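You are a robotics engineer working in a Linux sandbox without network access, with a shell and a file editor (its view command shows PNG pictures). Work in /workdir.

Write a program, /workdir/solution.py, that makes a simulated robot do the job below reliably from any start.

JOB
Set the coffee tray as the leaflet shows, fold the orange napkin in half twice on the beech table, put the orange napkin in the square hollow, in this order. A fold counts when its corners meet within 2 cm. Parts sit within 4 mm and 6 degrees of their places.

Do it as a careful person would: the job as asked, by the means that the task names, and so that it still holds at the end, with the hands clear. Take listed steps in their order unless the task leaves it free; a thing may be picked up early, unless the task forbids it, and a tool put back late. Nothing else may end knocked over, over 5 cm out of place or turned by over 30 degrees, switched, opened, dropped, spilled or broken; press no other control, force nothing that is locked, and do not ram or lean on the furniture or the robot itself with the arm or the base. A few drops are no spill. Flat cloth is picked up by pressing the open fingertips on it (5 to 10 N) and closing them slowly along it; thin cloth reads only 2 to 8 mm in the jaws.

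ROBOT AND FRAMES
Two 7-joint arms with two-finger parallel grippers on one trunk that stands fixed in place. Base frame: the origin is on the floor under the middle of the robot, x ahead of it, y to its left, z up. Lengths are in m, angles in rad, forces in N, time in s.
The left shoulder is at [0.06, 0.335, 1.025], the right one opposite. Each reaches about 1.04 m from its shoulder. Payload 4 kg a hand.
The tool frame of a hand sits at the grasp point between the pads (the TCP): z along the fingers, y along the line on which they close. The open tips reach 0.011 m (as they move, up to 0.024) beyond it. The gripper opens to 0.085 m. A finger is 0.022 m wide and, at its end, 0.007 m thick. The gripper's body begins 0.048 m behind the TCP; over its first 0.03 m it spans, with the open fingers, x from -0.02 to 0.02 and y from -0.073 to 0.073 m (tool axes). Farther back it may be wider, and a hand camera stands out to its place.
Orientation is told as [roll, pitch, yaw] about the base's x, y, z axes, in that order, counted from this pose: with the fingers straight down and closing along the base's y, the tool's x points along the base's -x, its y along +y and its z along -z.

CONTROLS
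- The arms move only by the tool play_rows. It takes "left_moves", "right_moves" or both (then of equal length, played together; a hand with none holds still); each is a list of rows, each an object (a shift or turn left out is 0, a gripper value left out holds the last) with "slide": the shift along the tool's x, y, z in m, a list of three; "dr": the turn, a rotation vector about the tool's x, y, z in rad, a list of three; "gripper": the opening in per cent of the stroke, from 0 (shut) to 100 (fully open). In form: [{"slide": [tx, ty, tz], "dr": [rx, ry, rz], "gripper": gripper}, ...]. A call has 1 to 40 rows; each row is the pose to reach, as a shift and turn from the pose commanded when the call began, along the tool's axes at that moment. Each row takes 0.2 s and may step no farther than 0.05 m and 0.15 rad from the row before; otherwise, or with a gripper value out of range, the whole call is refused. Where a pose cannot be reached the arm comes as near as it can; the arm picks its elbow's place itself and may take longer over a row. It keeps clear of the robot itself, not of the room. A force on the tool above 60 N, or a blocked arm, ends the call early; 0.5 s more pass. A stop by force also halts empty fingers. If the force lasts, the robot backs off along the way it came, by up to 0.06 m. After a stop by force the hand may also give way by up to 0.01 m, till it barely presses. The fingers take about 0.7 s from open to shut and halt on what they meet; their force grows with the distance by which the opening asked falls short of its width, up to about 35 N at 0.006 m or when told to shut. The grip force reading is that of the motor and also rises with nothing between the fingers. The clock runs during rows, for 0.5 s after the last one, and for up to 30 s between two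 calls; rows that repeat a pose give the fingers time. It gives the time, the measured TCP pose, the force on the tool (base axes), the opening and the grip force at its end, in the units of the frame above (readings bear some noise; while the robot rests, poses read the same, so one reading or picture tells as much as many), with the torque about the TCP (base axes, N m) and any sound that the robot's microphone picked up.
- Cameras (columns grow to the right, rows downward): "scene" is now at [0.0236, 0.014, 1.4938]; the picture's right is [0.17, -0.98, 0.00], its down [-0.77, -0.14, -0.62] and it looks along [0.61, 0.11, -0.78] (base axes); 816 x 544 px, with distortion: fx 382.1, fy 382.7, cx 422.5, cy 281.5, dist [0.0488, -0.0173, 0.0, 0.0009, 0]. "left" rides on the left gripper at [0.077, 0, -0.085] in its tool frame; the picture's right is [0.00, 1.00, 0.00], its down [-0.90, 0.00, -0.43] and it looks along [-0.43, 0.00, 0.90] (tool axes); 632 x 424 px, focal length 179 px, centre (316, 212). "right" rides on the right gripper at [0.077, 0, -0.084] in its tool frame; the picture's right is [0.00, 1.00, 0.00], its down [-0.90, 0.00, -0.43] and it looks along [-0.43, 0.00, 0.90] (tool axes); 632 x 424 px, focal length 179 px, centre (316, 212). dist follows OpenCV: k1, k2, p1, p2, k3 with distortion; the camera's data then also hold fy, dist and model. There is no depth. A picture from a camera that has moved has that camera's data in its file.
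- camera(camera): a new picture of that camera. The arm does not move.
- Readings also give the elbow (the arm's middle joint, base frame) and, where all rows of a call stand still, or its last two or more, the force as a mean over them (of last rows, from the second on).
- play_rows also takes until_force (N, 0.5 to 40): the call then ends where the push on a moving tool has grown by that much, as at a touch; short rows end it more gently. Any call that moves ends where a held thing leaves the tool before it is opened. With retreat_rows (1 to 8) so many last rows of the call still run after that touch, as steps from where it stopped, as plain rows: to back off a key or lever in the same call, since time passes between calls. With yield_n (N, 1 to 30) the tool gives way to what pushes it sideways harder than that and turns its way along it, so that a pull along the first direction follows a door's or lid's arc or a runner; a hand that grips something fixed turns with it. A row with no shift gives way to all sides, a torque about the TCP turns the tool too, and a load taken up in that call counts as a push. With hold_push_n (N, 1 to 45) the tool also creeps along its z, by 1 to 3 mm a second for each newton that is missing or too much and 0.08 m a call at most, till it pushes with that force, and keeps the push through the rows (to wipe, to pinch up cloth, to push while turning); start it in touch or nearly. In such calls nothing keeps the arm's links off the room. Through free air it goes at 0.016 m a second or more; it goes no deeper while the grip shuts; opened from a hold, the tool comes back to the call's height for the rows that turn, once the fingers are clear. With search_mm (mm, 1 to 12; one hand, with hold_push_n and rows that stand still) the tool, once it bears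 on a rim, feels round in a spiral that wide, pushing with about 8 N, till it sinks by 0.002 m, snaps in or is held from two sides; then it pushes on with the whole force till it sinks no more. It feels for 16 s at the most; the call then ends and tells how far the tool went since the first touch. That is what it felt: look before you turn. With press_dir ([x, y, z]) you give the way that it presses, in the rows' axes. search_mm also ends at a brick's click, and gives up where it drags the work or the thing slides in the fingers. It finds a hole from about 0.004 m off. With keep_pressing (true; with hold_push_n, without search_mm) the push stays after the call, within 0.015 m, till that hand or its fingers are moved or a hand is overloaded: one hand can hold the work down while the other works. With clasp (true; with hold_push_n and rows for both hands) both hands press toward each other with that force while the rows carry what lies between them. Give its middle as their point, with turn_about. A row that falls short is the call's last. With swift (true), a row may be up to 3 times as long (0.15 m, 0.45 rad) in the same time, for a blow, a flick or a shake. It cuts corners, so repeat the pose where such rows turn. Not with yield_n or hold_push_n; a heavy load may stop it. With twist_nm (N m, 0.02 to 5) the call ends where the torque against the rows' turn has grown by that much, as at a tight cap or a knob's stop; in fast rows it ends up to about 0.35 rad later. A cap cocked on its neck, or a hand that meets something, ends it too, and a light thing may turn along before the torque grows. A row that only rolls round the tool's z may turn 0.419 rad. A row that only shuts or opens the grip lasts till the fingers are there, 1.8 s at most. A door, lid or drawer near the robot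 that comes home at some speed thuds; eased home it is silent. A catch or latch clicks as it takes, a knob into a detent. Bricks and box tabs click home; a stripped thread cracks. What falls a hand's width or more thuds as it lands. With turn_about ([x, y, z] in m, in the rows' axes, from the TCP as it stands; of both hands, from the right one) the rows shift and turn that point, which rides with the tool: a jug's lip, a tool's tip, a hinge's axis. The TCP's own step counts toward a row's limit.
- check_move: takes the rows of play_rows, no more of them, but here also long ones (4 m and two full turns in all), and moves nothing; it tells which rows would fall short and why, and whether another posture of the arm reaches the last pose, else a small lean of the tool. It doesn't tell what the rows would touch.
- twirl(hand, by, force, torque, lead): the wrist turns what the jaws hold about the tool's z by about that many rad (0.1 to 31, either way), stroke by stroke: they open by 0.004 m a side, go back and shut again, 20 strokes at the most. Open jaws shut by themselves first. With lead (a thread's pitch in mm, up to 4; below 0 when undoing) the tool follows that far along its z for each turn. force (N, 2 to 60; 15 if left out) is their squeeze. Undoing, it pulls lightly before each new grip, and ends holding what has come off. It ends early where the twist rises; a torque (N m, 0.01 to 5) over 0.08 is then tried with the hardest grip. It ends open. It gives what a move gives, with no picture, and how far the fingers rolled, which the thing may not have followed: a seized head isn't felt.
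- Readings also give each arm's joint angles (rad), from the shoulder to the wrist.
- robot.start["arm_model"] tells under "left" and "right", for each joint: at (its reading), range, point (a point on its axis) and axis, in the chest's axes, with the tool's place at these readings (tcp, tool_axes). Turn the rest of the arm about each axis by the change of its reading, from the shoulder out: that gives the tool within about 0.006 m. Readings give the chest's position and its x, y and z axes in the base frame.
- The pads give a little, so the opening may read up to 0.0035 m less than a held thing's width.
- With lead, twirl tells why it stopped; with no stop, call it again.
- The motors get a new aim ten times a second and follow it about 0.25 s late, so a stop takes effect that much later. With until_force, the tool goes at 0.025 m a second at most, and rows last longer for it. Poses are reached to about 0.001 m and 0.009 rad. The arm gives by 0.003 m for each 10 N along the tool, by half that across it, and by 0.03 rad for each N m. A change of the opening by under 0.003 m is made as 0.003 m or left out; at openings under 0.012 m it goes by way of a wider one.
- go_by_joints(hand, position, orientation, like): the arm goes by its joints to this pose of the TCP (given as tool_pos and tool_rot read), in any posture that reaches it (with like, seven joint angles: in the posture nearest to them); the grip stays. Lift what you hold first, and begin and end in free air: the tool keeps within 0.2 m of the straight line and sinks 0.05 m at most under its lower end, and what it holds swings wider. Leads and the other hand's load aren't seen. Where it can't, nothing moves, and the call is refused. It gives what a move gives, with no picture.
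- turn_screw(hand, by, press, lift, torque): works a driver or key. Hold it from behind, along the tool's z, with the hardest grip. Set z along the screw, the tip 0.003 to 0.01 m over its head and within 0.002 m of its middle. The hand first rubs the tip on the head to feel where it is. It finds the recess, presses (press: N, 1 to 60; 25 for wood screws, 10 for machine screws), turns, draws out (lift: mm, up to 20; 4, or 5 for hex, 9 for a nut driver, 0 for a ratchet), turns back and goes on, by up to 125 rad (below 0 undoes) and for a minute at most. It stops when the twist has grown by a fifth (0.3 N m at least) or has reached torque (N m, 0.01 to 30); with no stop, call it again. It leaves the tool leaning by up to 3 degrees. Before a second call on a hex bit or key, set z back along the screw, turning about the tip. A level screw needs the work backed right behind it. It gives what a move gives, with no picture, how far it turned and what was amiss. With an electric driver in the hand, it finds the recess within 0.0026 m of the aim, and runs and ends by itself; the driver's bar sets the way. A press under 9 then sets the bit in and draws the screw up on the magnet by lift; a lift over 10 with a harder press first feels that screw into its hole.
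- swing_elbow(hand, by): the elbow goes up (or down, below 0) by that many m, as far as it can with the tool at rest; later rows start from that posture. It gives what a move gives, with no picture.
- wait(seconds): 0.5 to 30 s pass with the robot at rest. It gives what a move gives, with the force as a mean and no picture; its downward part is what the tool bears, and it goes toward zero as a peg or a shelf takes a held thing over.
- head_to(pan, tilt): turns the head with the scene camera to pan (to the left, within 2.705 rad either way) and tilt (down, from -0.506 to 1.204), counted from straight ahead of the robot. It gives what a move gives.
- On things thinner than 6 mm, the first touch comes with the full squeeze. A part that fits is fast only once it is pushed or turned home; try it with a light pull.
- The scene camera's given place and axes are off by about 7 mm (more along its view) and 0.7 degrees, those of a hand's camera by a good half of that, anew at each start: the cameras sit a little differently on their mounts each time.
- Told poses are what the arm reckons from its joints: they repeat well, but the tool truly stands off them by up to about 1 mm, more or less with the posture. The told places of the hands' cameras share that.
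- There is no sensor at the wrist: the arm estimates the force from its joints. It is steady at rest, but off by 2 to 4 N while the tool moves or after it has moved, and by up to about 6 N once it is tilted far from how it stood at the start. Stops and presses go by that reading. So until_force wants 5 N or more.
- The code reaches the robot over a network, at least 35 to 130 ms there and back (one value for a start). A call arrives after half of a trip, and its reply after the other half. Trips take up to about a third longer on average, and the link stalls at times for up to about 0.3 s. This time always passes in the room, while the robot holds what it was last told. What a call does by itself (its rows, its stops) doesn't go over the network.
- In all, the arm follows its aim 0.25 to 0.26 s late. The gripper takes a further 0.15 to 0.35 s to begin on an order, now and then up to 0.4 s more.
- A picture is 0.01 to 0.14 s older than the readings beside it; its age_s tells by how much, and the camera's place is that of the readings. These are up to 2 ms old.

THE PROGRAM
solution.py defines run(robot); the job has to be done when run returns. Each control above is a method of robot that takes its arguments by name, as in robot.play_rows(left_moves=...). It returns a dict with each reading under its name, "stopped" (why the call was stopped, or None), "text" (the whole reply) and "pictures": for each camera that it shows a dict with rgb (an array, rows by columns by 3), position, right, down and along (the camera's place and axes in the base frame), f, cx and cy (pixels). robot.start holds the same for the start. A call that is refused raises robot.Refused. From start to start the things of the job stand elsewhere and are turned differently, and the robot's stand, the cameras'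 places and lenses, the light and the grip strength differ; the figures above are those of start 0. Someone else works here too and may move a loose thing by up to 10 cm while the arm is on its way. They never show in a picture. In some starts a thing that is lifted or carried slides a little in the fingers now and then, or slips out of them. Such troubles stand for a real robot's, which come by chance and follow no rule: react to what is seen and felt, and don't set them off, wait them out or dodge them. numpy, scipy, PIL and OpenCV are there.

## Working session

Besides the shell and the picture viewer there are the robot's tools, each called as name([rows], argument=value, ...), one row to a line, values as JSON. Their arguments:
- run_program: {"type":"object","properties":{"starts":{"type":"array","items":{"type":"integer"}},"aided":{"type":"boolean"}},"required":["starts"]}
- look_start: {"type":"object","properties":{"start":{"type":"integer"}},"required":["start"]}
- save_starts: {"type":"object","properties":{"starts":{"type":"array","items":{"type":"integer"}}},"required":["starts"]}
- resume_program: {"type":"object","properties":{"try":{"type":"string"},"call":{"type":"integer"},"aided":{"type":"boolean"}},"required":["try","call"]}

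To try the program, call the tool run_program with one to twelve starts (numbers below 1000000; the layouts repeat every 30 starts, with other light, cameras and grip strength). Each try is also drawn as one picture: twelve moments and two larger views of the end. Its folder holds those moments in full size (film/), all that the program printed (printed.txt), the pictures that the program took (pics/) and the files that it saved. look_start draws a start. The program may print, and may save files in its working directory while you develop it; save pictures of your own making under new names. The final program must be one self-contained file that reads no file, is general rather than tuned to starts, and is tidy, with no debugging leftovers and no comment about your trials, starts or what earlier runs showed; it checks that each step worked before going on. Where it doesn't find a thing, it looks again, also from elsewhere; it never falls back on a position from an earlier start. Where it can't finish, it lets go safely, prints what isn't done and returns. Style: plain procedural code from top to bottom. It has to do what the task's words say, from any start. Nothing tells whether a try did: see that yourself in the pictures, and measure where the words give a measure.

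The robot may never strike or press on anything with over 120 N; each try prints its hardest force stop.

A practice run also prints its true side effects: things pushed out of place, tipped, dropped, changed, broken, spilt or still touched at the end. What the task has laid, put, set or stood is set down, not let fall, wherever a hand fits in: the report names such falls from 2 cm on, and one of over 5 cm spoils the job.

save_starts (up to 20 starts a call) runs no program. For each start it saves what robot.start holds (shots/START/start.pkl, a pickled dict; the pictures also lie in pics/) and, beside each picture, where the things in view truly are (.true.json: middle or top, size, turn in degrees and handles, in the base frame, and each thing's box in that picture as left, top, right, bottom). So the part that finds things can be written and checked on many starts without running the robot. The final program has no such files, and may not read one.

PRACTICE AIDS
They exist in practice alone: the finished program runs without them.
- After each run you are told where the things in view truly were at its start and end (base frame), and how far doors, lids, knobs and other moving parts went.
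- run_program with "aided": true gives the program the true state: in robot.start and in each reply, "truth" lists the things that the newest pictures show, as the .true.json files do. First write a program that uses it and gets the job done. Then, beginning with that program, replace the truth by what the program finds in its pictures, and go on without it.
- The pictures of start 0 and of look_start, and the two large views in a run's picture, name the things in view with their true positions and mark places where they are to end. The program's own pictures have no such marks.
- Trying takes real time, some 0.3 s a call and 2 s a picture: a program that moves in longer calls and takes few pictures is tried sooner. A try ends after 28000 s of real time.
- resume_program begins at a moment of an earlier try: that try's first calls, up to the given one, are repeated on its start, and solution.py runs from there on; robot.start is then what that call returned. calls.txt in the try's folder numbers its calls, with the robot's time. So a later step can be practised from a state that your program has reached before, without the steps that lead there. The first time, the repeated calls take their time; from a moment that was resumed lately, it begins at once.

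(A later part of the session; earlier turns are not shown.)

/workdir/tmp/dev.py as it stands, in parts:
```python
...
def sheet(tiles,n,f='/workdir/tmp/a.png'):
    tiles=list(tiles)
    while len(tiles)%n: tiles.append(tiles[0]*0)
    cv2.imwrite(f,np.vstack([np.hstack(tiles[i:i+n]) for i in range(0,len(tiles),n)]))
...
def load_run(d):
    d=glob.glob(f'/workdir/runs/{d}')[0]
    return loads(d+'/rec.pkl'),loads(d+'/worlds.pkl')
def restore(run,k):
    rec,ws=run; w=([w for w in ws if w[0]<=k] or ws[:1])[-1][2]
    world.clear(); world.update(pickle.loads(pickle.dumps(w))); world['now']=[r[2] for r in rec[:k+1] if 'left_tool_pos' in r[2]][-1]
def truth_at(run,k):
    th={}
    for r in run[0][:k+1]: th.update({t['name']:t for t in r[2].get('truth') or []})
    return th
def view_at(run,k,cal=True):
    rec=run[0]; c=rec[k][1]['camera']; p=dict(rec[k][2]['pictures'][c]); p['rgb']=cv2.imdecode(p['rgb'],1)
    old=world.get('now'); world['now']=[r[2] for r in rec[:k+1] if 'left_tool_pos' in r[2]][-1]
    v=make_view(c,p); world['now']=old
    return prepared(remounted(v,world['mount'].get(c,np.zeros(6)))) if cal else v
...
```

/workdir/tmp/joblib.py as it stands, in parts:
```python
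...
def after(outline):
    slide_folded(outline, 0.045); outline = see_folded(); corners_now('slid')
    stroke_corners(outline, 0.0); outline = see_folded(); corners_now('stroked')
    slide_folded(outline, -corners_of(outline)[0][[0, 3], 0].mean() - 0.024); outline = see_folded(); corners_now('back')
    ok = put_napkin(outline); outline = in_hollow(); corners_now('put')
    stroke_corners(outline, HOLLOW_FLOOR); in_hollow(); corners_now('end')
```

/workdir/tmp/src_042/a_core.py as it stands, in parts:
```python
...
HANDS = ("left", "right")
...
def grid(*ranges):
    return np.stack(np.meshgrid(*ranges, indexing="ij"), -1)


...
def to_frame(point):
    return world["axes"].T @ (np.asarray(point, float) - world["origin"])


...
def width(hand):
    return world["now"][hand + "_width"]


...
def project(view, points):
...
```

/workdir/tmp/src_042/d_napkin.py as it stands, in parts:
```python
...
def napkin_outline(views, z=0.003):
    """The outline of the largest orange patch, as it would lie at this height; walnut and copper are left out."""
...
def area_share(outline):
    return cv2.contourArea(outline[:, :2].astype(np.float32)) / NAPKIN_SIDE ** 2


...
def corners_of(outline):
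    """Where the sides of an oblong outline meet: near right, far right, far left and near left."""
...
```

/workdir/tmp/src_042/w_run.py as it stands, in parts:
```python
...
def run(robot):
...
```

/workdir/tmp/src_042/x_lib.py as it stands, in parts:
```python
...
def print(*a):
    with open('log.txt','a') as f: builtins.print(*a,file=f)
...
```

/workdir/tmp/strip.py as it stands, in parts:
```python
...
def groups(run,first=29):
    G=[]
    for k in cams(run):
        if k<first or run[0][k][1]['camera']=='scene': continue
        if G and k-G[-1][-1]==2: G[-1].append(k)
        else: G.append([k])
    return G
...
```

```bash
cd /workdir && cat src/z_dev.py src/x11.py mk.sh; ls -d runs/*_start3 runs/*_start33 2>/dev/null; ls tmp/*.py; ls shots | tr '\n' ' '
```

```text
# ---- practice only
import pickle, time, functools, traceback
np.set_printoptions(suppress=True, linewidth=250, precision=4)
REC = []; TRUTH = {}; DEPTH = [0]; T0 = time.time(); NPIC = [0]
NAMES={'holder':'copper cup holder','cup':'porcelain cup','dome':'copper dome','tumbler':'teal tumbler','dish':'brass sweet dish','sweet':'pink sweet','lid':'brass dish lid','tray':'walnut coffee tray','blue tray':'blue cup tray'}
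def log(*a):
    with open('log.txt', 'a') as f: print(' ' * DEPTH[0], *a, file=f)
def brief(x):
    if isinstance(x, np.ndarray):
        if x.shape == (3, 3): return 'R(h%.2f t%.2f)' % (np.arctan2(x[1, 0], x[0, 0]), np.arccos(min(1, abs(x[2, 2]))))
        return str(x.round(4).tolist()) if x.size <= 12 else f'<{x.shape}>'
    if isinstance(x, dict): return '<view>' if 'rgb' in x else '{' + ', '.join(f'{k}:{brief(v)}' for k, v in x.items()) + '}'
    if isinstance(x, (list, tuple)): return '(' + ', '.join(brief(v) for v in x[:8]) + ')'
    if isinstance(x, (float, np.floating)): return '%.4f' % x
    return str(x)
class Spy:
    def __init__(s, r): s.r = r; s.start = r.start; s.Refused = r.Refused; s.keep('start', {}, r.start)
    def keep(s, n, kw, out):
        o = dict(out); o['pictures'] = {c: {**p, 'rgb': cv2.imencode('.png', p['rgb'])[1]} for c, p in (out.get('pictures') or {}).items()}
        REC.append(1)
        with open('rec.pkl', 'ab') as f: pickle.dump((n, kw, o), f)
        for t in out.get('truth') or []:
            old = TRUTH.get(t['name']); TRUTH[t['name']] = t
            if t['name'] in NAMES.values() and 'origin' in world and (old is None or np.abs(np.subtract(old['centre'], t['centre'])).max() > 0.0005 or old['tilt'] != t['tilt']):
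                log('   TRUE', t['name'], to_frame(t['centre'])[:2], 'foot %.3f' % (t['foot_top_z'][0] - 0.74), 'tilt', t['tilt'], 'yaw', t['yaw'])
            if 'napkin' in t['name'] and 'origin' in world and (old is None or np.abs(np.subtract(old['own_corners'], t['own_corners'])).max() > 0.002):
                log('   TRUE napkin', [(to_frame(c) * 1000).round().astype(int).tolist() for c in t['own_corners']], t.get('lies_open'), 'top %.3f' % (t['top_z'] - 0.74), {k: v for k, v in t.items() if k not in ('name','centre','corners','top_z','own_corners','lies_open','box')})
    def __getattr__(s, n):
        def call(**kw):
            out = getattr(s.r, n)(**kw)
            if n == 'camera': log(f'#{len(REC)} cam', kw['camera'])
            elif n != 'wait' and 'clock' in out:
                hs = [h for h in HANDS if h + '_moves' in kw]; old = world['now']; world['now'] = out; txt = []
                for h in hs:
                    p, A = pose(h); world['now'] = old; p0, A0 = pose(h); world['now'] = out
                    miss = np.linalg.norm(p0 + A0 @ kw[h + '_moves'][-1].get('slide', [0, 0, 0]) - p)
                    txt.append(f"{h[0].upper()}{len(kw[h + '_moves'])} {(p * 1000).round(1).tolist()} {brief(A)} F{np.round(out[h + '_ft_force']).astype(int).tolist()} w{out[h + '_width'] * 1000:.1f}" + (f' MISS{miss * 1000:.0f}' if miss > 0.004 else ''))
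                world['now'] = old
                extra = [l for l in out['text'].split('\n') if not l.startswith(('left_', 'right_', 'chest', 'head', 'clock')) and l.strip() and 'joints allow' not in l]
                log(f"#{len(REC)} t{out['clock']:.0f}/{time.time() - T0:.0f}", n if n != 'play_rows' else '', *txt, ' '.join(extra)[:260])
            s.keep(n, kw, out)
            return out
        return call
def traced(f):
    @functools.wraps(f)
    def g(*a, **k):
        quiet = f.__name__.startswith(('find_', 'see_', 'plan_', 'relay', 'has_'))
        if not quiet: log('>', f.__name__, brief(a), brief(k) if k else '')
        world.pop('score', None); DEPTH[0] += 1
        if not quiet:
            with open('worlds.pkl', 'ab') as fh: pickle.dump((len(REC), f.__name__, {k: v for k, v in world.items() if k not in ('robot', 'now')}), fh)
        out = f(*a, **k); DEPTH[0] -= 1
        name = next((x for x in a if isinstance(x, str) and x in NAMES), None)
        log('<', f.__name__, name or '', brief(out), brief(world.pop('score', '')), brief(world[name]) if name in world and quiet else '')
        return out
    return g
for _n in 'find_table find_mount take_stock find_tray find_part set_part plan_carry relay_spot pick put_in_seat see_tray see_seat lower see_seated find_fallen search_for plan_righting has_slid'.split() + globals().get('TRACE', []):
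    if _n in globals(): globals()[_n] = traced(globals()[_n])
import os
SIG = {(0.5321, 0.5318, 0.4581, -0.0395): 0, (0.4877, 0.4111, 0.3763, -0.0158): 1, (0.557, 0.4305, 0.4473, -0.1064): 2, (0.454, -0.07, 0.4972, -0.5646): 3, (0.4483, 0.4238, 0.5316, -0.1119): 4, (0.3026, 0.7392, 0.4592, -0.0259): 5, (0.5453, 0.4393, 0.536, -0.0886): 6, (0.4837, 0.3988, 0.3735, -0.0432): 7, (0.4726, 0.3909, 0.4577, -0.0445): 8, (0.4383, 0.4483, 0.5377, -0.0792): 9, (0.4758, 0.5836, 0.3759, -0.0078): 10, (0.436, 0.5259, 0.3764, 0.0143): 11, (0.4613, 0.4244, 0.376, 0.0011): 12, (0.4925, 0.3036, 0.5251, -0.1391): 13, (0.4586, 0.4407, 0.4561, -0.0567): 14, (0.4638, 0.4221, 0.376, -0.0069): 15, (0.4807, 0.533, 0.4547, -0.0653): 16, (0.4822, 0.4008, 0.3738, -0.0413): 17, (0.5636, 0.4211, 0.4557, -0.0604): 18, (0.541, 0.4205, 0.445, -0.1151): 19, (0.316, 0.7266, 0.4545, -0.0708): 20, (0.5723, 0.4314, 0.3749, -0.0295): 21, (0.456, 0.2956, 0.4529, -0.0807): 22, (0.4974, 0.4645, 0.4567, -0.0538): 23, (0.4939, 0.4715, 0.4508, -0.0891): 24, (0.3042, 0.7347, 0.4524, -0.0825): 25, (0.4972, 0.5655, 0.3755, 0.0183): 26, (0.5086, 0.3667, 0.3749, -0.0309): 27, (0.5183, 0.4683, 0.3761, -0.0107): 28, (0.4942, 0.4519, 0.3751, -0.0297): 29}
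def layout(robot): return SIG[min(SIG, key=lambda k: np.abs(np.subtract(k, list(robot.start['left_tool_pos'][:2]) + list(robot.start['right_tool_pos'][:2]))).sum())]
_run = run
def run(robot):
    log(os.getcwd(), layout(robot))
    try: _run(Spy(robot))
    except Exception: log(traceback.format_exc()); print(traceback.format_exc()[-600:])
    print('real', round(time.time() - T0), 'clock', world['now']['clock'])


TRACE = 'set_tray lift_by_tip lift_by_edge pinch stretch draw_out best_side reach_under clamp slide_napkin take_side fold_in_half fold_over let_slide put_napkin rest_both'.split()
def true_corners(): return np.array([to_frame(c) for c in TRUTH['orange napkin']['own_corners']]) * 1000
def set_order():
    c = true_corners(); near = np.argsort(c[:, 0]); tr, tl = sorted(near[:2], key=lambda i: c[i, 1]); br, bl = sorted(near[2:], key=lambda i: c[i, 1])
    world['order'] = [bl, tl, tr, br]; log('RESULT before', c[world['order']].round().astype(int).tolist())
def result(tag, *extra):
    if 'orange napkin' not in TRUTH: return log('RESULT', tag, *[(1000 * e).round().astype(int).tolist() for e in extra])
    c = true_corners()[world.get('order', [0, 1, 2, 3])]
    log('RESULT', tag, c[0].round().astype(int).tolist(), *[(a - b).round().astype(int).tolist() for a, b in ((c[1], c[0]), (c[2], c[3]), (c[3], c[0]))], 'max %d' % max(np.linalg.norm(a - b) for a in c for b in c), 'top %d' % (1000 * TRUTH['orange napkin']['top_z'] - 740), *[(1000 * e).round().astype(int).tolist() for e in extra])
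def late(): return time.time() - T0 > 3300 and not world.get("near end")
_take_side = take_side
def take_side(outline, bite):
    if bite == BITES[0] and 'orange napkin' in TRUTH: set_order()
    return _take_side(outline, bite)
_is_neat = is_neat
def is_neat(outline, folds):
    world['near end'] = _is_neat(outline, folds) and time.time() - T0 < 3700
    return _is_neat(outline, folds) if not world['near end'] else True
#!/bin/bash
# mk.sh [extra files]: practice build;  mk.sh final: the plain program
cd /workdir
if [ "$1" = final ]; then cat src/[a-w]_*.py | grep -v 'world\["score"\]' > solution.py; else cat src/[a-w]_*.py "$@" src/z_dev.py > solution.py; fi
python3 -c "import ast;ast.parse(open('solution.py').read())" && wc -l solution.py
runs/009_start3
runs/010_start3
runs/011_start3
runs/040_start3
runs/043_start3
tmp/a_036.py
tmp/an.py
tmp/cal.py
tmp/cal2.py
tmp/col.py
tmp/cz.py
tmp/d_016.py
tmp/d_017.py
tmp/d_024.py
tmp/d_025.py
tmp/d_027.py
tmp/d_030.py
tmp/d_034.py
tmp/d_036.py
tmp/d_038.py
tmp/dev.py
tmp/ears.py
tmp/fake.py
tmp/fake2.py
tmp/fe.py
tmp/fe2.py
tmp/fe3.py
tmp/fin.py
tmp/final_042.py
tmp/fk.py
tmp/fo.py
tmp/joblib.py
tmp/jr.py
tmp/js.py
tmp/jt.py
tmp/lint.py
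tmp/mm.py
tmp/mont.py
tmp/mz.py
tmp/ov.py
tmp/practice_041.py
tmp/prof.py
tmp/q.py
tmp/raw.py
tmp/replay.py
tmp/sheet.py
tmp/steps.py
tmp/strip.py
tmp/strip2.py
tmp/t1.py
tmp/t10.py
tmp/t11.py
tmp/t12.py
tmp/t13.py
tmp/t14.py
tmp/t15.py
tmp/t16.py
tmp/t17.py
tmp/t18.py
tmp/t19.py
tmp/t2.py
tmp/t20.py
tmp/t21.py
tmp/t22.py
tmp/t23.py
tmp/t24.py
tmp/t3.py
tmp/t30.py
tmp/t31.py
tmp/t32.py
tmp/t33.py
tmp/t34.py
tmp/t35.py
tmp/t36.py
tmp/t4.py
tmp/t40.py
tmp/t41.py
tmp/t42.py
tmp/t43.py
tmp/t5.py
tmp/t50.py
tmp/t6.py
tmp/t7.py
tmp/t8.py
tmp/t9.py
tmp/t90.py
tmp/t91.py
tmp/t92.py
tmp/t93.py
tmp/t94.py
tmp/tips.py
tmp/top.py
tmp/zoom.py
0 1 10 11 12 13 14 15 16 17 18 19 2 20 21 22 23 24 25 26 27 28 29 3 4 5 6 7 8 9 
```

```bash
cd /workdir && cat tmp/ears.py; cat tmp/fin.py; cat tmp/dev.py | head -60; ls tmp/*.pkl; for n in 034 035 036 037 038 039 040 041; do echo $n $(ls -d runs/${n}_* | sed 's/.*start//' | tr '\n' ' ') truth:$(grep -l "TRUE napkin" runs/${n}_*/log.txt | wc -l); done
```

```text
exec(open('/workdir/tmp/strip.py').read().split("if __name__")[0])
OUT=[]
for d in sorted(sum([glob.glob(f'runs/{n}_start*') for n in sys.argv[2:]],[])):
    try: run=load_run(d[5:])
    except Exception: continue
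    ks=[k for k,f,w in run[1] if f in('lift_by_tip','lift_by_edge','fold_in_half')]
    if not ks: continue
    for g in groups(run):
        if len(g)!=2 or g[0]<ks[0]: continue
        restore(run,g[-1])
        if min(width(h) for h in HANDS)<0.03 or max(width(h) for h in HANDS)>0.05: continue
        t=truth_at(run,g[-1]).get('orange napkin')
        if not t or t['lies_open']<0.75: continue
        V=[view_at(run,k) for k in g]; o=napkin_outline(V); C=corners_of(o); T=np.array([to_frame(c) for c in t['own_corners']])
        D=np.linalg.norm((T[:,None]-C)[...,:2],axis=-1)
        OUT.append((d[5:],g,o,T,D.argmin(1),D.min(1),cKDTree(o).query(C)[0][D.argmin(1)],t['lies_open']))
pickle.dump(OUT,open(sys.argv[1],'wb'))
# views of a final-build try, from its pics folder
exec(open('/workdir/tmp/dev.py').read())
import os
def fin_views(d):
    d='/workdir/runs/'+d; s=int(d.split('start')[-1]); V={}
    yt={13:.08,19:.08,20:.08,22:.08,8:.18,11:.18,10:.23,26:.23}.get(s%30,.13)
    world.clear(); world.update(axes=np.eye(3),origin=np.array([0.48,yt,0.74]),set={})
    C=np.array([[0,1,0],[-0.9,0,-0.43],[-0.43,0,0.9]]).T; u,_,vt=np.linalg.svd(C); C=u@vt
    for f in sorted(glob.glob(d+'/pics/*.json')):
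        k,c=os.path.basename(f)[:-5].split('_')
        if c=='scene' or k=='000': continue
        p=json.load(open(f)); p['rgb']=cv2.imread(f[:-4]+'png')[...,::-1].copy(); v=make_view('scene',p); v['camera']=c
        A=v['axes']@C.T; v['tool']=v['position']-A@CAMERA_IN_TOOL,A; v['opening']=0.085 if int(k)<35 else 0.04; V[int(k)]=v
    cache=d+'/mount.pkl'
    if not os.path.exists(cache): pickle.dump({h:find_mount([v for k,v in V.items() if v['camera']==h][:5])[0] for h in HANDS},open(cache,'wb'))
    world['mount']=pickle.load(open(cache,'rb'))
    V={k:remounted(v,world['mount'][v['camera']]) for k,v in V.items()}
    first=[prepared(v) for k,v in list(V.items())[2:10]]
    world['table tint']={h:table_tint([v for v in first if v['camera']==h]) for h in HANDS}
    world['tray']=np.array([0.2,-0.3,0]),LEVEL
    return V
def topv(v,x0,x1,y0,y1,res,z=0.003):
    P=grid(np.arange(x1,x0,-res),np.arange(y1,y0,-res),[z])[:,:,0]; px=project(v,P).astype(np.float32)
    return cv2.remap(v['rgb'][...,::-1].copy(),px[...,0],px[...,1],cv2.INTER_CUBIC)
if __name__=='__main__' and len(sys.argv)>3:
    V=fin_views(sys.argv[1]); n=int(sys.argv[2]); T=[]
    for k in map(int,sys.argv[3:]):
        im=topv(V[k],-0.03,0.37,-0.21,0.19,0.4*n/1700); cv2.putText(im,str(k),(2,12),0,0.45,(0,0,0)); T.append(im)
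    sheet(T,n,'/workdir/tmp/a.jpg')
import glob,pickle,time,sys
for f in sorted(glob.glob('/workdir/src/[a-w]_*.py')): exec(compile(open(f).read(),f,'exec'))
np.set_printoptions(suppress=True,linewidth=200,precision=4)
def load9(s):
    p=pickle.load(open(f'/workdir/runs/009_start{s}/pics.pkl','rb')); world.update(axes=np.eye(3),origin=np.array([0,0,0.74])); V={}; th={}
    for n,q in p.items():
        world['now']=q['state']; V[n]=make_view(n[:-1],q); th.update({t['name']:t for t in q['truth']})
    for h in HANDS:
        v0=V[h+'0']; A=v0['axes'].T@v0['tool'][1]; b=v0['axes'].T@(v0['tool'][0]-v0['position'])
        for n,v in V.items():
            if n.startswith(h): v['tool']=v['position']+v['axes']@b,v['axes']@A
    return V,th
import json
def load_shot(s):
    st=pickle.load(open(f'/workdir/shots/{s}/start.pkl','rb')); world.update(axes=np.eye(3),origin=np.array([0,0,0.74]),now=st); th={}
    for f in glob.glob(f'/workdir/shots/{s}/pics/*.true.json'): th.update({t['name']:t for t in json.load(open(f))['things']})
    return {c:make_view(c,p) for c,p in st['pictures'].items()},th
NAMES={'holder':'copper cup holder','cup':'porcelain cup','dome':'copper dome','tumbler':'teal tumbler','dish':'brass sweet dish','sweet':'pink sweet','lid':'brass dish lid','tray':'walnut coffee tray','blue tray':'blue cup tray'}
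def draw(view,pts,centre,half=45,zoom=4):
    c=project(view,centre); M=np.array([[zoom,0,-zoom*(c[0]-half)],[0,zoom,-zoom*(c[1]-half)]],float)
    im=cv2.warpAffine(view['rgb'][...,::-1].copy(),M,(int(2*half*zoom),)*2,flags=cv2.INTER_CUBIC)
    for p in project(view,pts): cv2.circle(im,tuple(np.clip(M@[*p,1],-9999,9999).round().astype(int).tolist()),0,(0,255,0),-1)
    return im
def sheet(tiles,n,f='/workdir/tmp/a.png'):
    tiles=list(tiles)
    while len(tiles)%n: tiles.append(tiles[0]*0)
    cv2.imwrite(f,np.vstack([np.hstack(tiles[i:i+n]) for i in range(0,len(tiles),n)]))
def yaw(R): return round(np.degrees(np.arctan2(R[1,0],R[0,0])),1)
def loads(f):
    out=[]
    with open(f,'rb') as fh:
        while True:
            try: out.append(pickle.load(fh))
            except EOFError: return out
def load_run(d):
    d=glob.glob(f'/workdir/runs/{d}')[0]
    return loads(d+'/rec.pkl'),loads(d+'/worlds.pkl')
def restore(run,k):
    rec,ws=run; w=([w for w in ws if w[0]<=k] or ws[:1])[-1][2]
    world.clear(); world.update(pickle.loads(pickle.dumps(w))); world['now']=[r[2] for r in rec[:k+1] if 'left_tool_pos' in r[2]][-1]
def truth_at(run,k):
    th={}
    for r in run[0][:k+1]: th.update({t['name']:t for t in r[2].get('truth') or []})
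    return th
def view_at(run,k,cal=True):
    rec=run[0]; c=rec[k][1]['camera']; p=dict(rec[k][2]['pictures'][c]); p['rgb']=cv2.imdecode(p['rgb'],1)
    old=world.get('now'); world['now']=[r[2] for r in rec[:k+1] if 'left_tool_pos' in r[2]][-1]
    v=make_view(c,p); world['now']=old
    return prepared(remounted(v,world['mount'].get(c,np.zeros(6)))) if cal else v
def cams(run): return [k for k,r in enumerate(run[0]) if r[0]=='camera']
tmp/e1.pkl
tmp/e_035.pkl
tmp/e_038.pkl
tmp/e_041.pkl
tmp/lifts_027.pkl
tmp/lifts_034.pkl
tmp/lifts_036.pkl
tmp/outl_017.pkl
tmp/puts.pkl
tmp/seated.pkl
tmp/tints.pkl
034 0 1 10 11 13 14 19 22 26 5 6 8 truth:12
035 0 10 19 truth:3
036 0 1 10 11 13 14 19 22 26 5 6 8 truth:12
037 0 10 19 truth:3
038 0 1 10 11 13 14 19 22 26 5 6 8 truth:12
039 12 15 16 18 2 20 21 23 24 4 7 9 truth:11
040 3 truth:0
041 20 23 25 27 28 29 31 35 38 40 43 49 truth:12grep: runs/040_*/log.txt: No such file or directory
```

```bash
cd /workdir && sed -n 1,140p src/b_things.py
```

```text
# ---------------------------------------------------------------- the things

TABLE_HEIGHT = 0.74
TABLE_SIZE = np.array([0.79, 1.19])
BLUE_TRAY_SIZE = np.array([0.25, 0.26])
TRAY_SIZE = np.array([0.3, 0.204])
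TRAY_TOP = 0.016
HOLLOW_FLOOR = 0.008
SQUARE_MIDDLE = np.array([-0.048, 0.0, HOLLOW_FLOOR])
SQUARE_SIZE = np.array([0.188, 0.188])
# x, y and radius of the round hollows, in the coffee tray's frame.
HOLLOWS = {"holder": (0.0984, 0.066, 0.019), "tumbler": (0.0984, 0.004, 0.023), "dish": (0.0984, -0.0625, 0.027)}

# Ranges of log red/green, log green/blue and log brightness, counted from the table's own tint.
TINTS = {"holder": ((0.35, 0.0, -1.5), (1.9, 0.75, 0.1)), "cup": ((-0.28, -0.4, -2.2), (-0.04, -0.07, 0.5)),
         "dome": ((0.14, -0.02, -0.55), (0.75, 0.45, 0.35)), "tumbler": ((-2.0, -0.5, -1.6), (-0.5, 0.3, 0.1)),
         "dish": ((0.05, 0.45, -1.5), (0.85, 1.9, 0.25)), "sweet": ((-0.08, -0.52, -0.5), (0.33, -0.17, 0.5)),
         "lid": ((-0.1, 0.33, -0.5), (0.24, 1.1, 0.4)), "blue tray": ((-0.65, -0.75, -1.6), (-0.24, -0.35, -0.1)),
         "tray": ((0.0, -0.25, -2.2), (0.35, 0.15, -0.35)), "napkin": ((0.22, 0.05, -0.6), (1.2, 1.0, 0.4)),
         "sheen": ((0.02, 0.17, 0.1), (1.2, 1.0, 0.7)), "glare": ((0.13, -0.15, -0.03), (1.2, 1.0, 0.7)),
         "napkin on tray": ((0.08, 0.33, -0.5), (1.2, 1.0, 0.7)), "table": ((-0.1, -0.13, -0.6), (0.15, 0.25, 0.5))}

# The parts in the leaflet's order. Each is round: its section is given as (radius, height) in mm.
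SECTIONS = {
    "holder": [(0, 0), (17, 0), (17, 9), (23.5, 10), (26.7, 19), (28.5, 38), (25.5, 38), (24, 14), (0, 14)],
    "cup": [(0, 0), (20.5, 0), (22.5, 3), (23.5, 42), (20.3, 42), (19.3, 3), (0, 3)],
    "dome": [(0, 0), (18, 0), (18, 6), (24.8, 6), (23.5, 9.5), (20, 14.5), (14, 20), (5, 24), (3.5, 26), (6, 28.5),
             (7, 32), (6.5, 35.5), (3.5, 38), (0, 39)],
    "tumbler": [(0, 0), (21.3, 0), (25, 75), (22.5, 75), (19.5, 10.5), (0, 10.5)],
    "dish": [(0, 0), (25, 0), (25, 9), (27.5, 12), (29.4, 34), (26, 34), (21, 9), (0, 9)],
    "sweet": [(0, 0), (19, 0), (19.2, 14.5), (17.5, 16), (0, 16)],
    "lid": [(0, 0), (24, 0), (24, 6), (29.3, 7), (29, 8.5), (18, 11.5), (4, 14), (4, 22), (8, 24), (8, 30), (5, 32),
            (0, 32)]}
SECTIONS = {name: np.array(section) / 1000 for name, section in SECTIONS.items()}
# The tilts at which a part that has fallen over can come to rest.
LYING_TILTS = {"holder": (1.1, 1.5, np.pi), "cup": (1.55, np.pi), "dome": (2.15,), "tumbler": (1.52, np.pi),
               "dish": (1.48, np.pi), "sweet": (1.57,), "lid": (2.35,)}
# What a part sits in, how high over that thing's foot, and how far it sinks in.
SEATS = {"holder": ("tray", HOLLOW_FLOOR, 0.008), "cup": ("holder", 0.014, 0.024), "dome": ("cup", 0.036, 0.006),
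         "tumbler": ("tray", HOLLOW_FLOOR, 0.008), "dish": ("tray", HOLLOW_FLOOR, 0.008),
         "sweet": ("dish", 0.009, 0.025), "lid": ("dish", 0.028, 0.006)}
LEVEL = np.eye(3)
SLIDE = np.eye(6)[:2] * 0.01
SLIDE_AND_SPIN = np.eye(6)[[0, 1, 5]] * [[0.01], [0.01], [0.05]]
ANY_WAY = np.diag([0.01, 0.01, 0.01, 0.1, 0.1, 0.1])


def ring(count):
    return np.array([direction(angle) for angle in np.arange(count) * 2 * np.pi / count])


def rectangle(size, step=0.006):
    """Points round a rectangle about the origin, with their tangents."""
    corners = np.array([[1, 1, 0], [-1, 1, 0], [-1, -1, 0], [1, -1, 0]]) * at_height(size, 0) / 2
    sides = [np.linspace(a, b, int(np.linalg.norm(b - a) / step) + 1)[1:-1]
             for a, b in zip(corners, np.roll(corners, -1, 0))]
    return np.vstack(sides), np.vstack([unit(np.gradient(side, axis=0)) for side in sides])


def placed(place, points):
    return place[0] + points @ place[1].T


def outside_by(place, size, points, middle=np.zeros(3)):
    """How far points lie outside a rectangle; below zero within it."""
    return (np.abs((points - placed(place, middle)) @ place[1])[..., :2] - size / 2).max(-1)


def tinted(view, name, points):
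    """At each point: whether the view shows the thing's tint there, and whether it shows the point at all."""
    low, high = np.array(TINTS[name]) + world["table tint"][view["camera"]]
    pixels = project(view, points)
    seen = sample(view["free"], pixels)
    return seen * sample(cv2.inRange(view["tint"], low, high), pixels) / 255, seen


def tint_map(views, name, points):
    """The share of the views that show the thing's tint at each point; steep views count most."""
    hits, total = 0.0, 1e-3
    for view in views:
        weight = unit(view["position"] - points)[..., 2] ** 4
        hit, seen = tinted(view, name, points)
        hits, total = hits + weight * hit, total + weight * seen
    return hits / total


def best_rectangle(evidence, points, size, angles, allowed=True):
    """The place of the rectangle that has most evidence inside and least around it, and its score."""
    step = points[1, 0, 0] - points[0, 0, 0]
    span = np.arange(-(half := int(np.linalg.norm(size) / 2 / step) + 6), half + 1) * step
    best = (-np.inf, None)
    for angle in angles:
        gap = outside_by((np.zeros(3), turn(angle * UP)), size, grid(span, span, [0.0])[:, :, 0]) / step
        inner, outer = (gap < 0) * (1 + 4.0 * (gap > -6)), 1.0 * ((gap > 0) & (gap < 6))
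        scores = cv2.filter2D(evidence.astype(np.float32), -1, inner / inner.sum() - outer / outer.sum(),
                              borderType=cv2.BORDER_CONSTANT) * allowed
        if scores.max() > best[0]:
            best = scores.max(), (at_height(points.reshape(-1, 3)[scores.argmax()], 0), turn(angle * UP))
    return best[::-1]


def table_grid(step, z):
    return grid(np.arange(-0.04, 0.5, step), np.arange(-0.62, 0.62, step), [z])[:, :, 0]


def set_frame(table, views=()):
    """Move the frame to the middle of the table's front edge, and the views with it."""
    middle, axes = table
    origin = middle - axes[:, 0] * TABLE_SIZE[0] / 2
    world["origin"], world["axes"] = world["origin"] + world["axes"] @ origin, world["axes"] @ axes
    for view in views:
        view["position"], view["axes"] = (view["position"] - origin) @ axes, axes.T @ view["axes"]


def find_table(view):
    """Look for the table from the head; it is brighter and yellower than the room."""
    points = grid(np.arange(-0.6, 1.7, 0.01), np.arange(-1.7, 1.7, 0.01), [0.0])[:, :, 0]
    tint = sample(view["tint"] - np.percentile(view["tint"], 25, (0, 1)), project(view, points))
    beech = np.clip(tint[..., 1] / 0.15 - 0.4, 0, 1) * np.clip(tint[..., 2] / 0.2, 0, 1)
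    facing = np.arctan2(view["axes"][1, 2], view["axes"][0, 2])
    table, score = best_rectangle(beech, points, TABLE_SIZE, facing + np.radians(np.arange(-45, 46)))
    world["score"] = score
    if score > 0.2:
        set_frame(table)
    return score > 0.2


def settle_table(views):
    points = grid(np.arange(-0.1, 0.5, 0.004), np.arange(-0.7, 0.7, 0.004), [0.0])[:, :, 0]
    near = np.linalg.norm(points - [TABLE_SIZE[0] / 2, 0, 0], axis=-1) < 0.1
    angles = np.radians(np.arange(-5, 5.1, 0.5))
    set_frame(best_rectangle(tint_map(views, "table", points), points, TABLE_SIZE, angles, near)[0], views)


def table_tint(views):
    tints = []
    for view in views:
        points = table_grid(0.01, 0.0)[6:, 4:-4].reshape(-1, 3)
```

```bash
cd /workdir && cat > tmp/ears2.py <<'E'
exec(open('/workdir/tmp/strip.py').read().split("if __name__")[0])
OUT=[]
for d in sorted(sum([glob.glob(f'runs/{n}_start*') for n in sys.argv[2:]],[])):
    try: run=load_run(d[5:])
    except Exception: continue
    G=groups(run)
    for k in [k for k,f,w in run[1] if f=='fold_over']:
        gs=[g for g in G if g[-1]<k and len(g)>=2]; after=[g for g in G if g[0]>k and len(g)>=2][:1]
        item={'run':d[5:],'k':k}
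        def grab(g):
            g=g[:2]; restore(run,g[-1]); t=truth_at(run,g[-1]).get('orange napkin')
            V=[view_at(run,j) for j in g]; o=napkin_outline(V)
            tops=[cv2.imencode('.jpg',cv2.remap(v['rgb'][...,::-1].copy(),*np.moveaxis(project(v,grid(np.arange(0.34,-0.02,-0.001),np.arange(0.19,-0.21,-0.001),[0.003])[:,:,0]).astype(np.float32),-1,0),cv2.INTER_CUBIC))[1] for v in V]
            return dict(o=o,T=t and np.array([to_frame(c) for c in t['own_corners']]),w=[width(h) for h in HANDS],tops=tops)
        item['hang']=grab(gs[-1])
        for g in gs[::-1]:
            restore(run,g[-1])
            if width('left')>0.03: item['before']=grab(g); break
        if after: item['after']=grab(after[0])
        t=truth_at(run,len(run[0])-1).get('orange napkin'); item['end']=t and np.array([to_frame(c) for c in t['own_corners']])
        OUT.append(item)
    del run
pickle.dump(OUT,open(sys.argv[1],'wb'))
E
time python3 tmp/ears2.py tmp/f_all.pkl 036 037 038 039 041
```

```text
real	1m8.674s
user	0m58.588s
sys	0m9.523s
```

```bash
cd /workdir && cat > tmp/t95.py <<'E'
exec(open('/workdir/tmp/dev.py').read())
I=lambda x:(np.array(x)*1000).round().astype(int).tolist()
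for i,it in enumerate(pickle.load(open('tmp/f_all.pkl','rb'))):
    row=[i,it['run'],it['k']]
    for key in ('before','hang','after'):
        if key not in it: continue
        s=it[key]; o=s['o']; C=corners_of(o); lack=cKDTree(o).query(C)[0]
        if key=='before': row.append('F%d'%(1+(area_share(o)<0.7)))
        row+= ['|',I(lack if key=='before' else lack[[0,3]])]
        if s['T'] is not None and key!='before':
            D=np.linalg.norm((s['T'][:,None]-C)[...,:2],axis=-1)
            row.append('T'+str([I(D[:,c][D[:,c]<0.05]) for c in (0,3)]).replace(' ',''))
    if it['end'] is not None: row.append('end %d'%(1000*max(np.linalg.norm(a-b) for a in it['end'] for b in it['end'])))
    print(*[str(r).replace(', ',',') for r in row])
E
python3 tmp/t95.py
```

```text
0 038_start1 109 F1 | [3,7,12,1] | [5,6] T[[10],[9]] | [2,10] T[[10,20],[]] end 305
1 038_start1 158 F2 | [3,10,5,5] | [12,2] T[[8,6],[]] | [18,10] T[[40,34,24,23],[]] end 305
2 038_start10 174 F1 | [5,5,2,2] | [6,6] T[[5],[5]] | [1,12] T[[5,11],[]] end 298
3 038_start10 222 F2 | [3,5,3,4] | [3,2] T[[5,6],[]] | [12,15] T[[35,35,28,28],[]] end 298
4 038_start10 342 F1 | [3,3,4,4] | [1,14] T[[1],[1]] | [2,10] T[[2,14],[]] end 298
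5 038_start11 113 F1 | [6,2,5,2] | [6,8] T[[5],[5]] | [1,10] T[[3,16],[]] end 292
6 038_start11 161 F2 | [4,2,6,3] | [1,1] T[[5,8],[]] | [9,15] T[[43,36,35,42],[]] end 292
7 038_start11 307 F1 | [5,3,16,2] | [5,16] T[[2],[7]] | [14,11] T[[31,42],[]] end 292
8 038_start13 165 F1 | [5,5,3,4] | [2,3] T[[8],[5]] | [16,16] T[[24,15],[]] end 341
9 038_start13 204 F2 | [4,5,5,3] | [2,3] T[[4,5],[]] | [15,7] T[[47,30,32,48],[]] end 341
10 038_start19 214 F1 | [4,2,2,7] | [0,7] T[[1],[4]] | [5,12] T[[21,5],[]] end 10
11 038_start19 262 F2 | [5,3,4,4] | [6,2] T[[2,6],[]] | [10,14] T[[32,45,41,36],[]] end 10
12 038_start22 163 F2 | [6,5,8,2] | [3,3] T[[3],[2]] | [15,11] T[[34,18],[]] end 333
13 038_start26 117 F1 | [2,4,9,4] | [5,11] T[[5],[10]] | [3,13] T[[3,16],[]] end 294
14 038_start26 165 F2 | [4,5,4,3] | [3,3] T[[7,4],[]] | [5,3] T[[6,16,14,4],[]] end 294
15 038_start26 364 F1 | [3,5,10,3] | [2,2] T[[2],[2]] | [13,19] T[[25,34],[]] end 294
16 038_start5 377 F1 | [5,4,3,5] | [1,2] T[[1],[1]] | [3,9] T[[34,4],[]] end 296
17 038_start6 163 F1 | [5,6,2,2] | [4,5] T[[8],[5]] | [4,10] T[[18,14],[]] end 366
18 038_start8 176 F1 | [6,1,5,4] | [4,7] T[[4],[6]] | [13,10] T[[22,13],[]] end 244
19 038_start8 224 F2 | [5,4,4,4] | [4,2] T[[2,6],[]] | [8,10] T[[45,45,32,31],[]] end 244
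20 039_start12 546 F1 | [7,24,3,1] | [2,2] T[[0],[6]] | [17,15] T[[21,32],[]] end 6
21 039_start12 587 F2 | [3,4,4,4] | [6,6] T[[7,7],[]] | [11,9] T[[41,30,28,40],[]] end 6
22 039_start15 502 F1 | [3,1,2,4] | [9,3] T[[7],[7]] | [17,9] T[[22,32],[]] end 7
23 039_start15 543 F2 | [4,4,4,3] | [2,4] T[[1,2],[]] | [17,13] T[[16,13,29,27],[]] end 7
24 039_start16 506 F1 | [5,2,2,3] | [6,17] T[[5],[11]] | [4,11] T[[6,18],[]] end 6
25 039_start16 556 F2 | [4,4,6,3] | [2,3] T[[3,6],[]] | [12,6] T[[42,23,25,41],[]] end 6
26 039_start18 423 F1 | [0,7,24,10] | [4,3] T[[3],[7]] | [5,10] T[[17,3],[]] end 8
27 039_start18 464 F2 | [5,4,2,5] | [8,5] T[[6,11],[]] | [9,10] T[[49,39,41],[]] end 8
28 039_start2 448 F1 | [3,2,6,5] | [4,5] T[[2],[11]] | [4,12] T[[28,15],[]] end 12
29 039_start2 527 F2 | [7,2,3,2] | [2,3] T[[2,2],[]] | [18,6] T[[25,36,40,25],[]] end 12
30 039_start21 470 F1 | [5,4,4,2] | [2,1] T[[4],[5]] | [11,9] T[[31,25],[]] end 7
31 039_start21 520 F2 | [2,5,4,5] | [7,4] T[[5,4],[]] | [9,11] T[[44,44,33,32],[]] end 7
32 039_start23 429 F1 | [4,3,4,7] | [2,3] T[[2],[1]] | [2,9] T[[18,4],[]] end 284
33 039_start23 470 F2 | [3,4,3,4] | [5,4] T[[6,10],[]] | [4,2] T[[38,29,30,37],[]] end 284
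34 039_start24 436 F1 | [2,10,4,5] | [8,1] T[[4],[4]] | [2,9] T[[11,4],[]] end 7
35 039_start24 477 F2 | [3,5,4,4] | [5,3] T[[7,13],[]] | [3,7] T[[13,14,6,5],[]] end 7
36 039_start4 649 F1 | [3,4,2,4] | [11,7] T[[5],[5]] | [3,11] T[[2,16],[]] end 15
37 039_start4 708 F2 | [6,7,6,5] | [0,0] T[[11,3],[]] | [10,11] T[[31,41,47,26],[]] end 15
38 039_start7 426 F1 | [6,5,3,2] | [3,4] T[[2],[4]] | [1,8] T[[5,16],[]] end 7
39 039_start7 476 F2 | [5,4,15,3] | [2,12] T[[3,5],[]] | [13,11] T[[28,25],[]] end 7
40 039_start9 678 F1 | [1,3,5,4] | [12,10] T[[16],[8]] | [10,10] T[[29,29],[]] end 22
41 039_start9 719 F2 | [8,3,4,3] | [7,4] T[[2,17],[]] | [10,12] T[[45,45,32,40],[]] end 22
42 041_start20 397 F1 | [2,3,4,4] | [2,0] T[[0],[7]] | [12,9] T[[31,40],[]] end 5
43 041_start20 446 F2 | [3,4,3,4] | [3,3] T[[3,6],[]] | [13,11] T[[29,29,41,41],[]] end 5
44 041_start25 514 F1 | [2,2,5,5] | [8,5] T[[2],[2]] | [18,13] T[[36,25],[]] end 11
45 041_start25 564 F2 | [8,3,4,3] | [4,3] T[[5,4],[]] | [14,9] T[[46,29,31,48],[]] end 11
46 041_start27 479 F1 | [4,3,8,3] | [2,13] T[[4],[4]] | [9,9] T[[6,19],[]] end 10
47 041_start27 529 F2 | [3,7,4,4] | [10,6] T[[6,3],[]] | [15,15] T[[41,44,27,26],[]] end 10
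48 041_start28 556 F1 | [4,4,2,2] | [3,4] T[[3],[3]] | [1,12] T[[12,5],[]] end 5
49 041_start28 606 F2 | [3,4,3,3] | [0,4] T[[4,7],[]] | [12,11] T[[38,35,28,28],[]] end 5
50 041_start29 441 F1 | [2,5,4,4] | [6,2] T[[2],[0]] | [16,8] T[[21,32],[]] end 4
51 041_start29 491 F2 | [2,4,6,2] | [3,4] T[[2,2],[]] | [21,13] T[[30,30,18,19],[]] end 4
52 041_start31 253 F1 | [4,6,3,2] | [1,7] T[[1],[8]] | [2,12] T[[2,11],[]] end 12
53 041_start31 317 F2 | [4,3,2,3] | [7,4] T[[7,2],[]] | [5,6] T[[5,23,19,7],[]] end 12
54 041_start35 544 F1 | [5,8,9,2] | [3,9] T[[3],[10]] | [18,11] T[[27,15],[]] end 10
55 041_start35 612 F2 | [6,7,5,5] | [4,3] T[[6,5],[]] | [16,14] T[[37,38,26,26],[]] end 10
56 041_start38 421 F1 | [1,12,1,3] | [2,8] T[[4],[11]] | [2,11] T[[15,3],[]] end 7
57 041_start38 470 F2 | [4,7,7,3] | [5,3] T[[2,9],[]] | [19,17] T[[27,25,13,14],[]] end 7
58 041_start40 202 F1 | [1,14,4,2] | [13,5] T[[21],[8]] | [21,8] T[[20,23],[]] end 310
59 041_start43 309 F1 | [2,6,1,4] | [4,0] T[[1],[6]] | [16,14] T[[18,27],[]] end 8
60 041_start43 380 F2 | [5,6,4,4] | [4,2] T[[5,6],[]] | [13,15] T[[46,44,34,35],[]] end 8
61 041_start49 471 F1 | [4,5,6,3] | [1,8] T[[1],[8]] | [15,11] T[[41],[]] end 6
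62 041_start49 511 F2 | [4,6,8,2] | [6,2] T[[2,4],[]] | [13,14] T[[47,49,34,33],[]] end 6
```

```bash
cd /workdir && cat > tmp/t96.py <<'E'
exec(open('/workdir/tmp/dev.py').read())
T=[]
for i,it in enumerate(pickle.load(open('tmp/f_all.pkl','rb'))):
    s=it['hang']; o=s['o']; C=corners_of(o); lack=cKDTree(o).query(C)[0]
    for c in (0,3):
        D=np.linalg.norm((s['T']-C[c])[:,:2],axis=1)
        if lack[c]>0.0095 or (0.0105<D[D<0.05].max(initial=0)):
            px=lambda p:np.stack([(0.19-p[...,1])*1000,(0.34-p[...,0])*1000],-1)
            z=2.5; M=np.array([[z,0,-z*(px(C[c])[0]-40+(-15 if c==0 else 15))],[0,z,-z*(px(C[c])[1]-55)]])
            for j in (0,1):
                im=cv2.warpAffine(cv2.imdecode(s['tops'][j],1),M,(200,200),flags=cv2.INTER_CUBIC)
                if j==(1 if c==3 else 0):
                    for p in px(o): cv2.circle(im,tuple((M@[*p,1]).round().astype(int).tolist()),0,(0,255,0),-1)
                for p in px(s['T']): cv2.circle(im,tuple((M@[*p,1]).round().astype(int).tolist()),2,(255,0,0),-1)
                cv2.circle(im,tuple((M@[*px(C[c]),1]).round().astype(int).tolist()),2,(0,0,0),-1)
                cv2.putText(im,'%d l%d t%d z%d'%(i,lack[c]*1000,D[D<0.05].max(initial=0)*1000,s['T'][D.argmin(),2]*1000),(2,12),0,0.45,(0,0,0)); T.append(im)
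sheet(T,8,'tmp/a.jpg')
E
python3 tmp/t96.py
```

```text
(no output)
```

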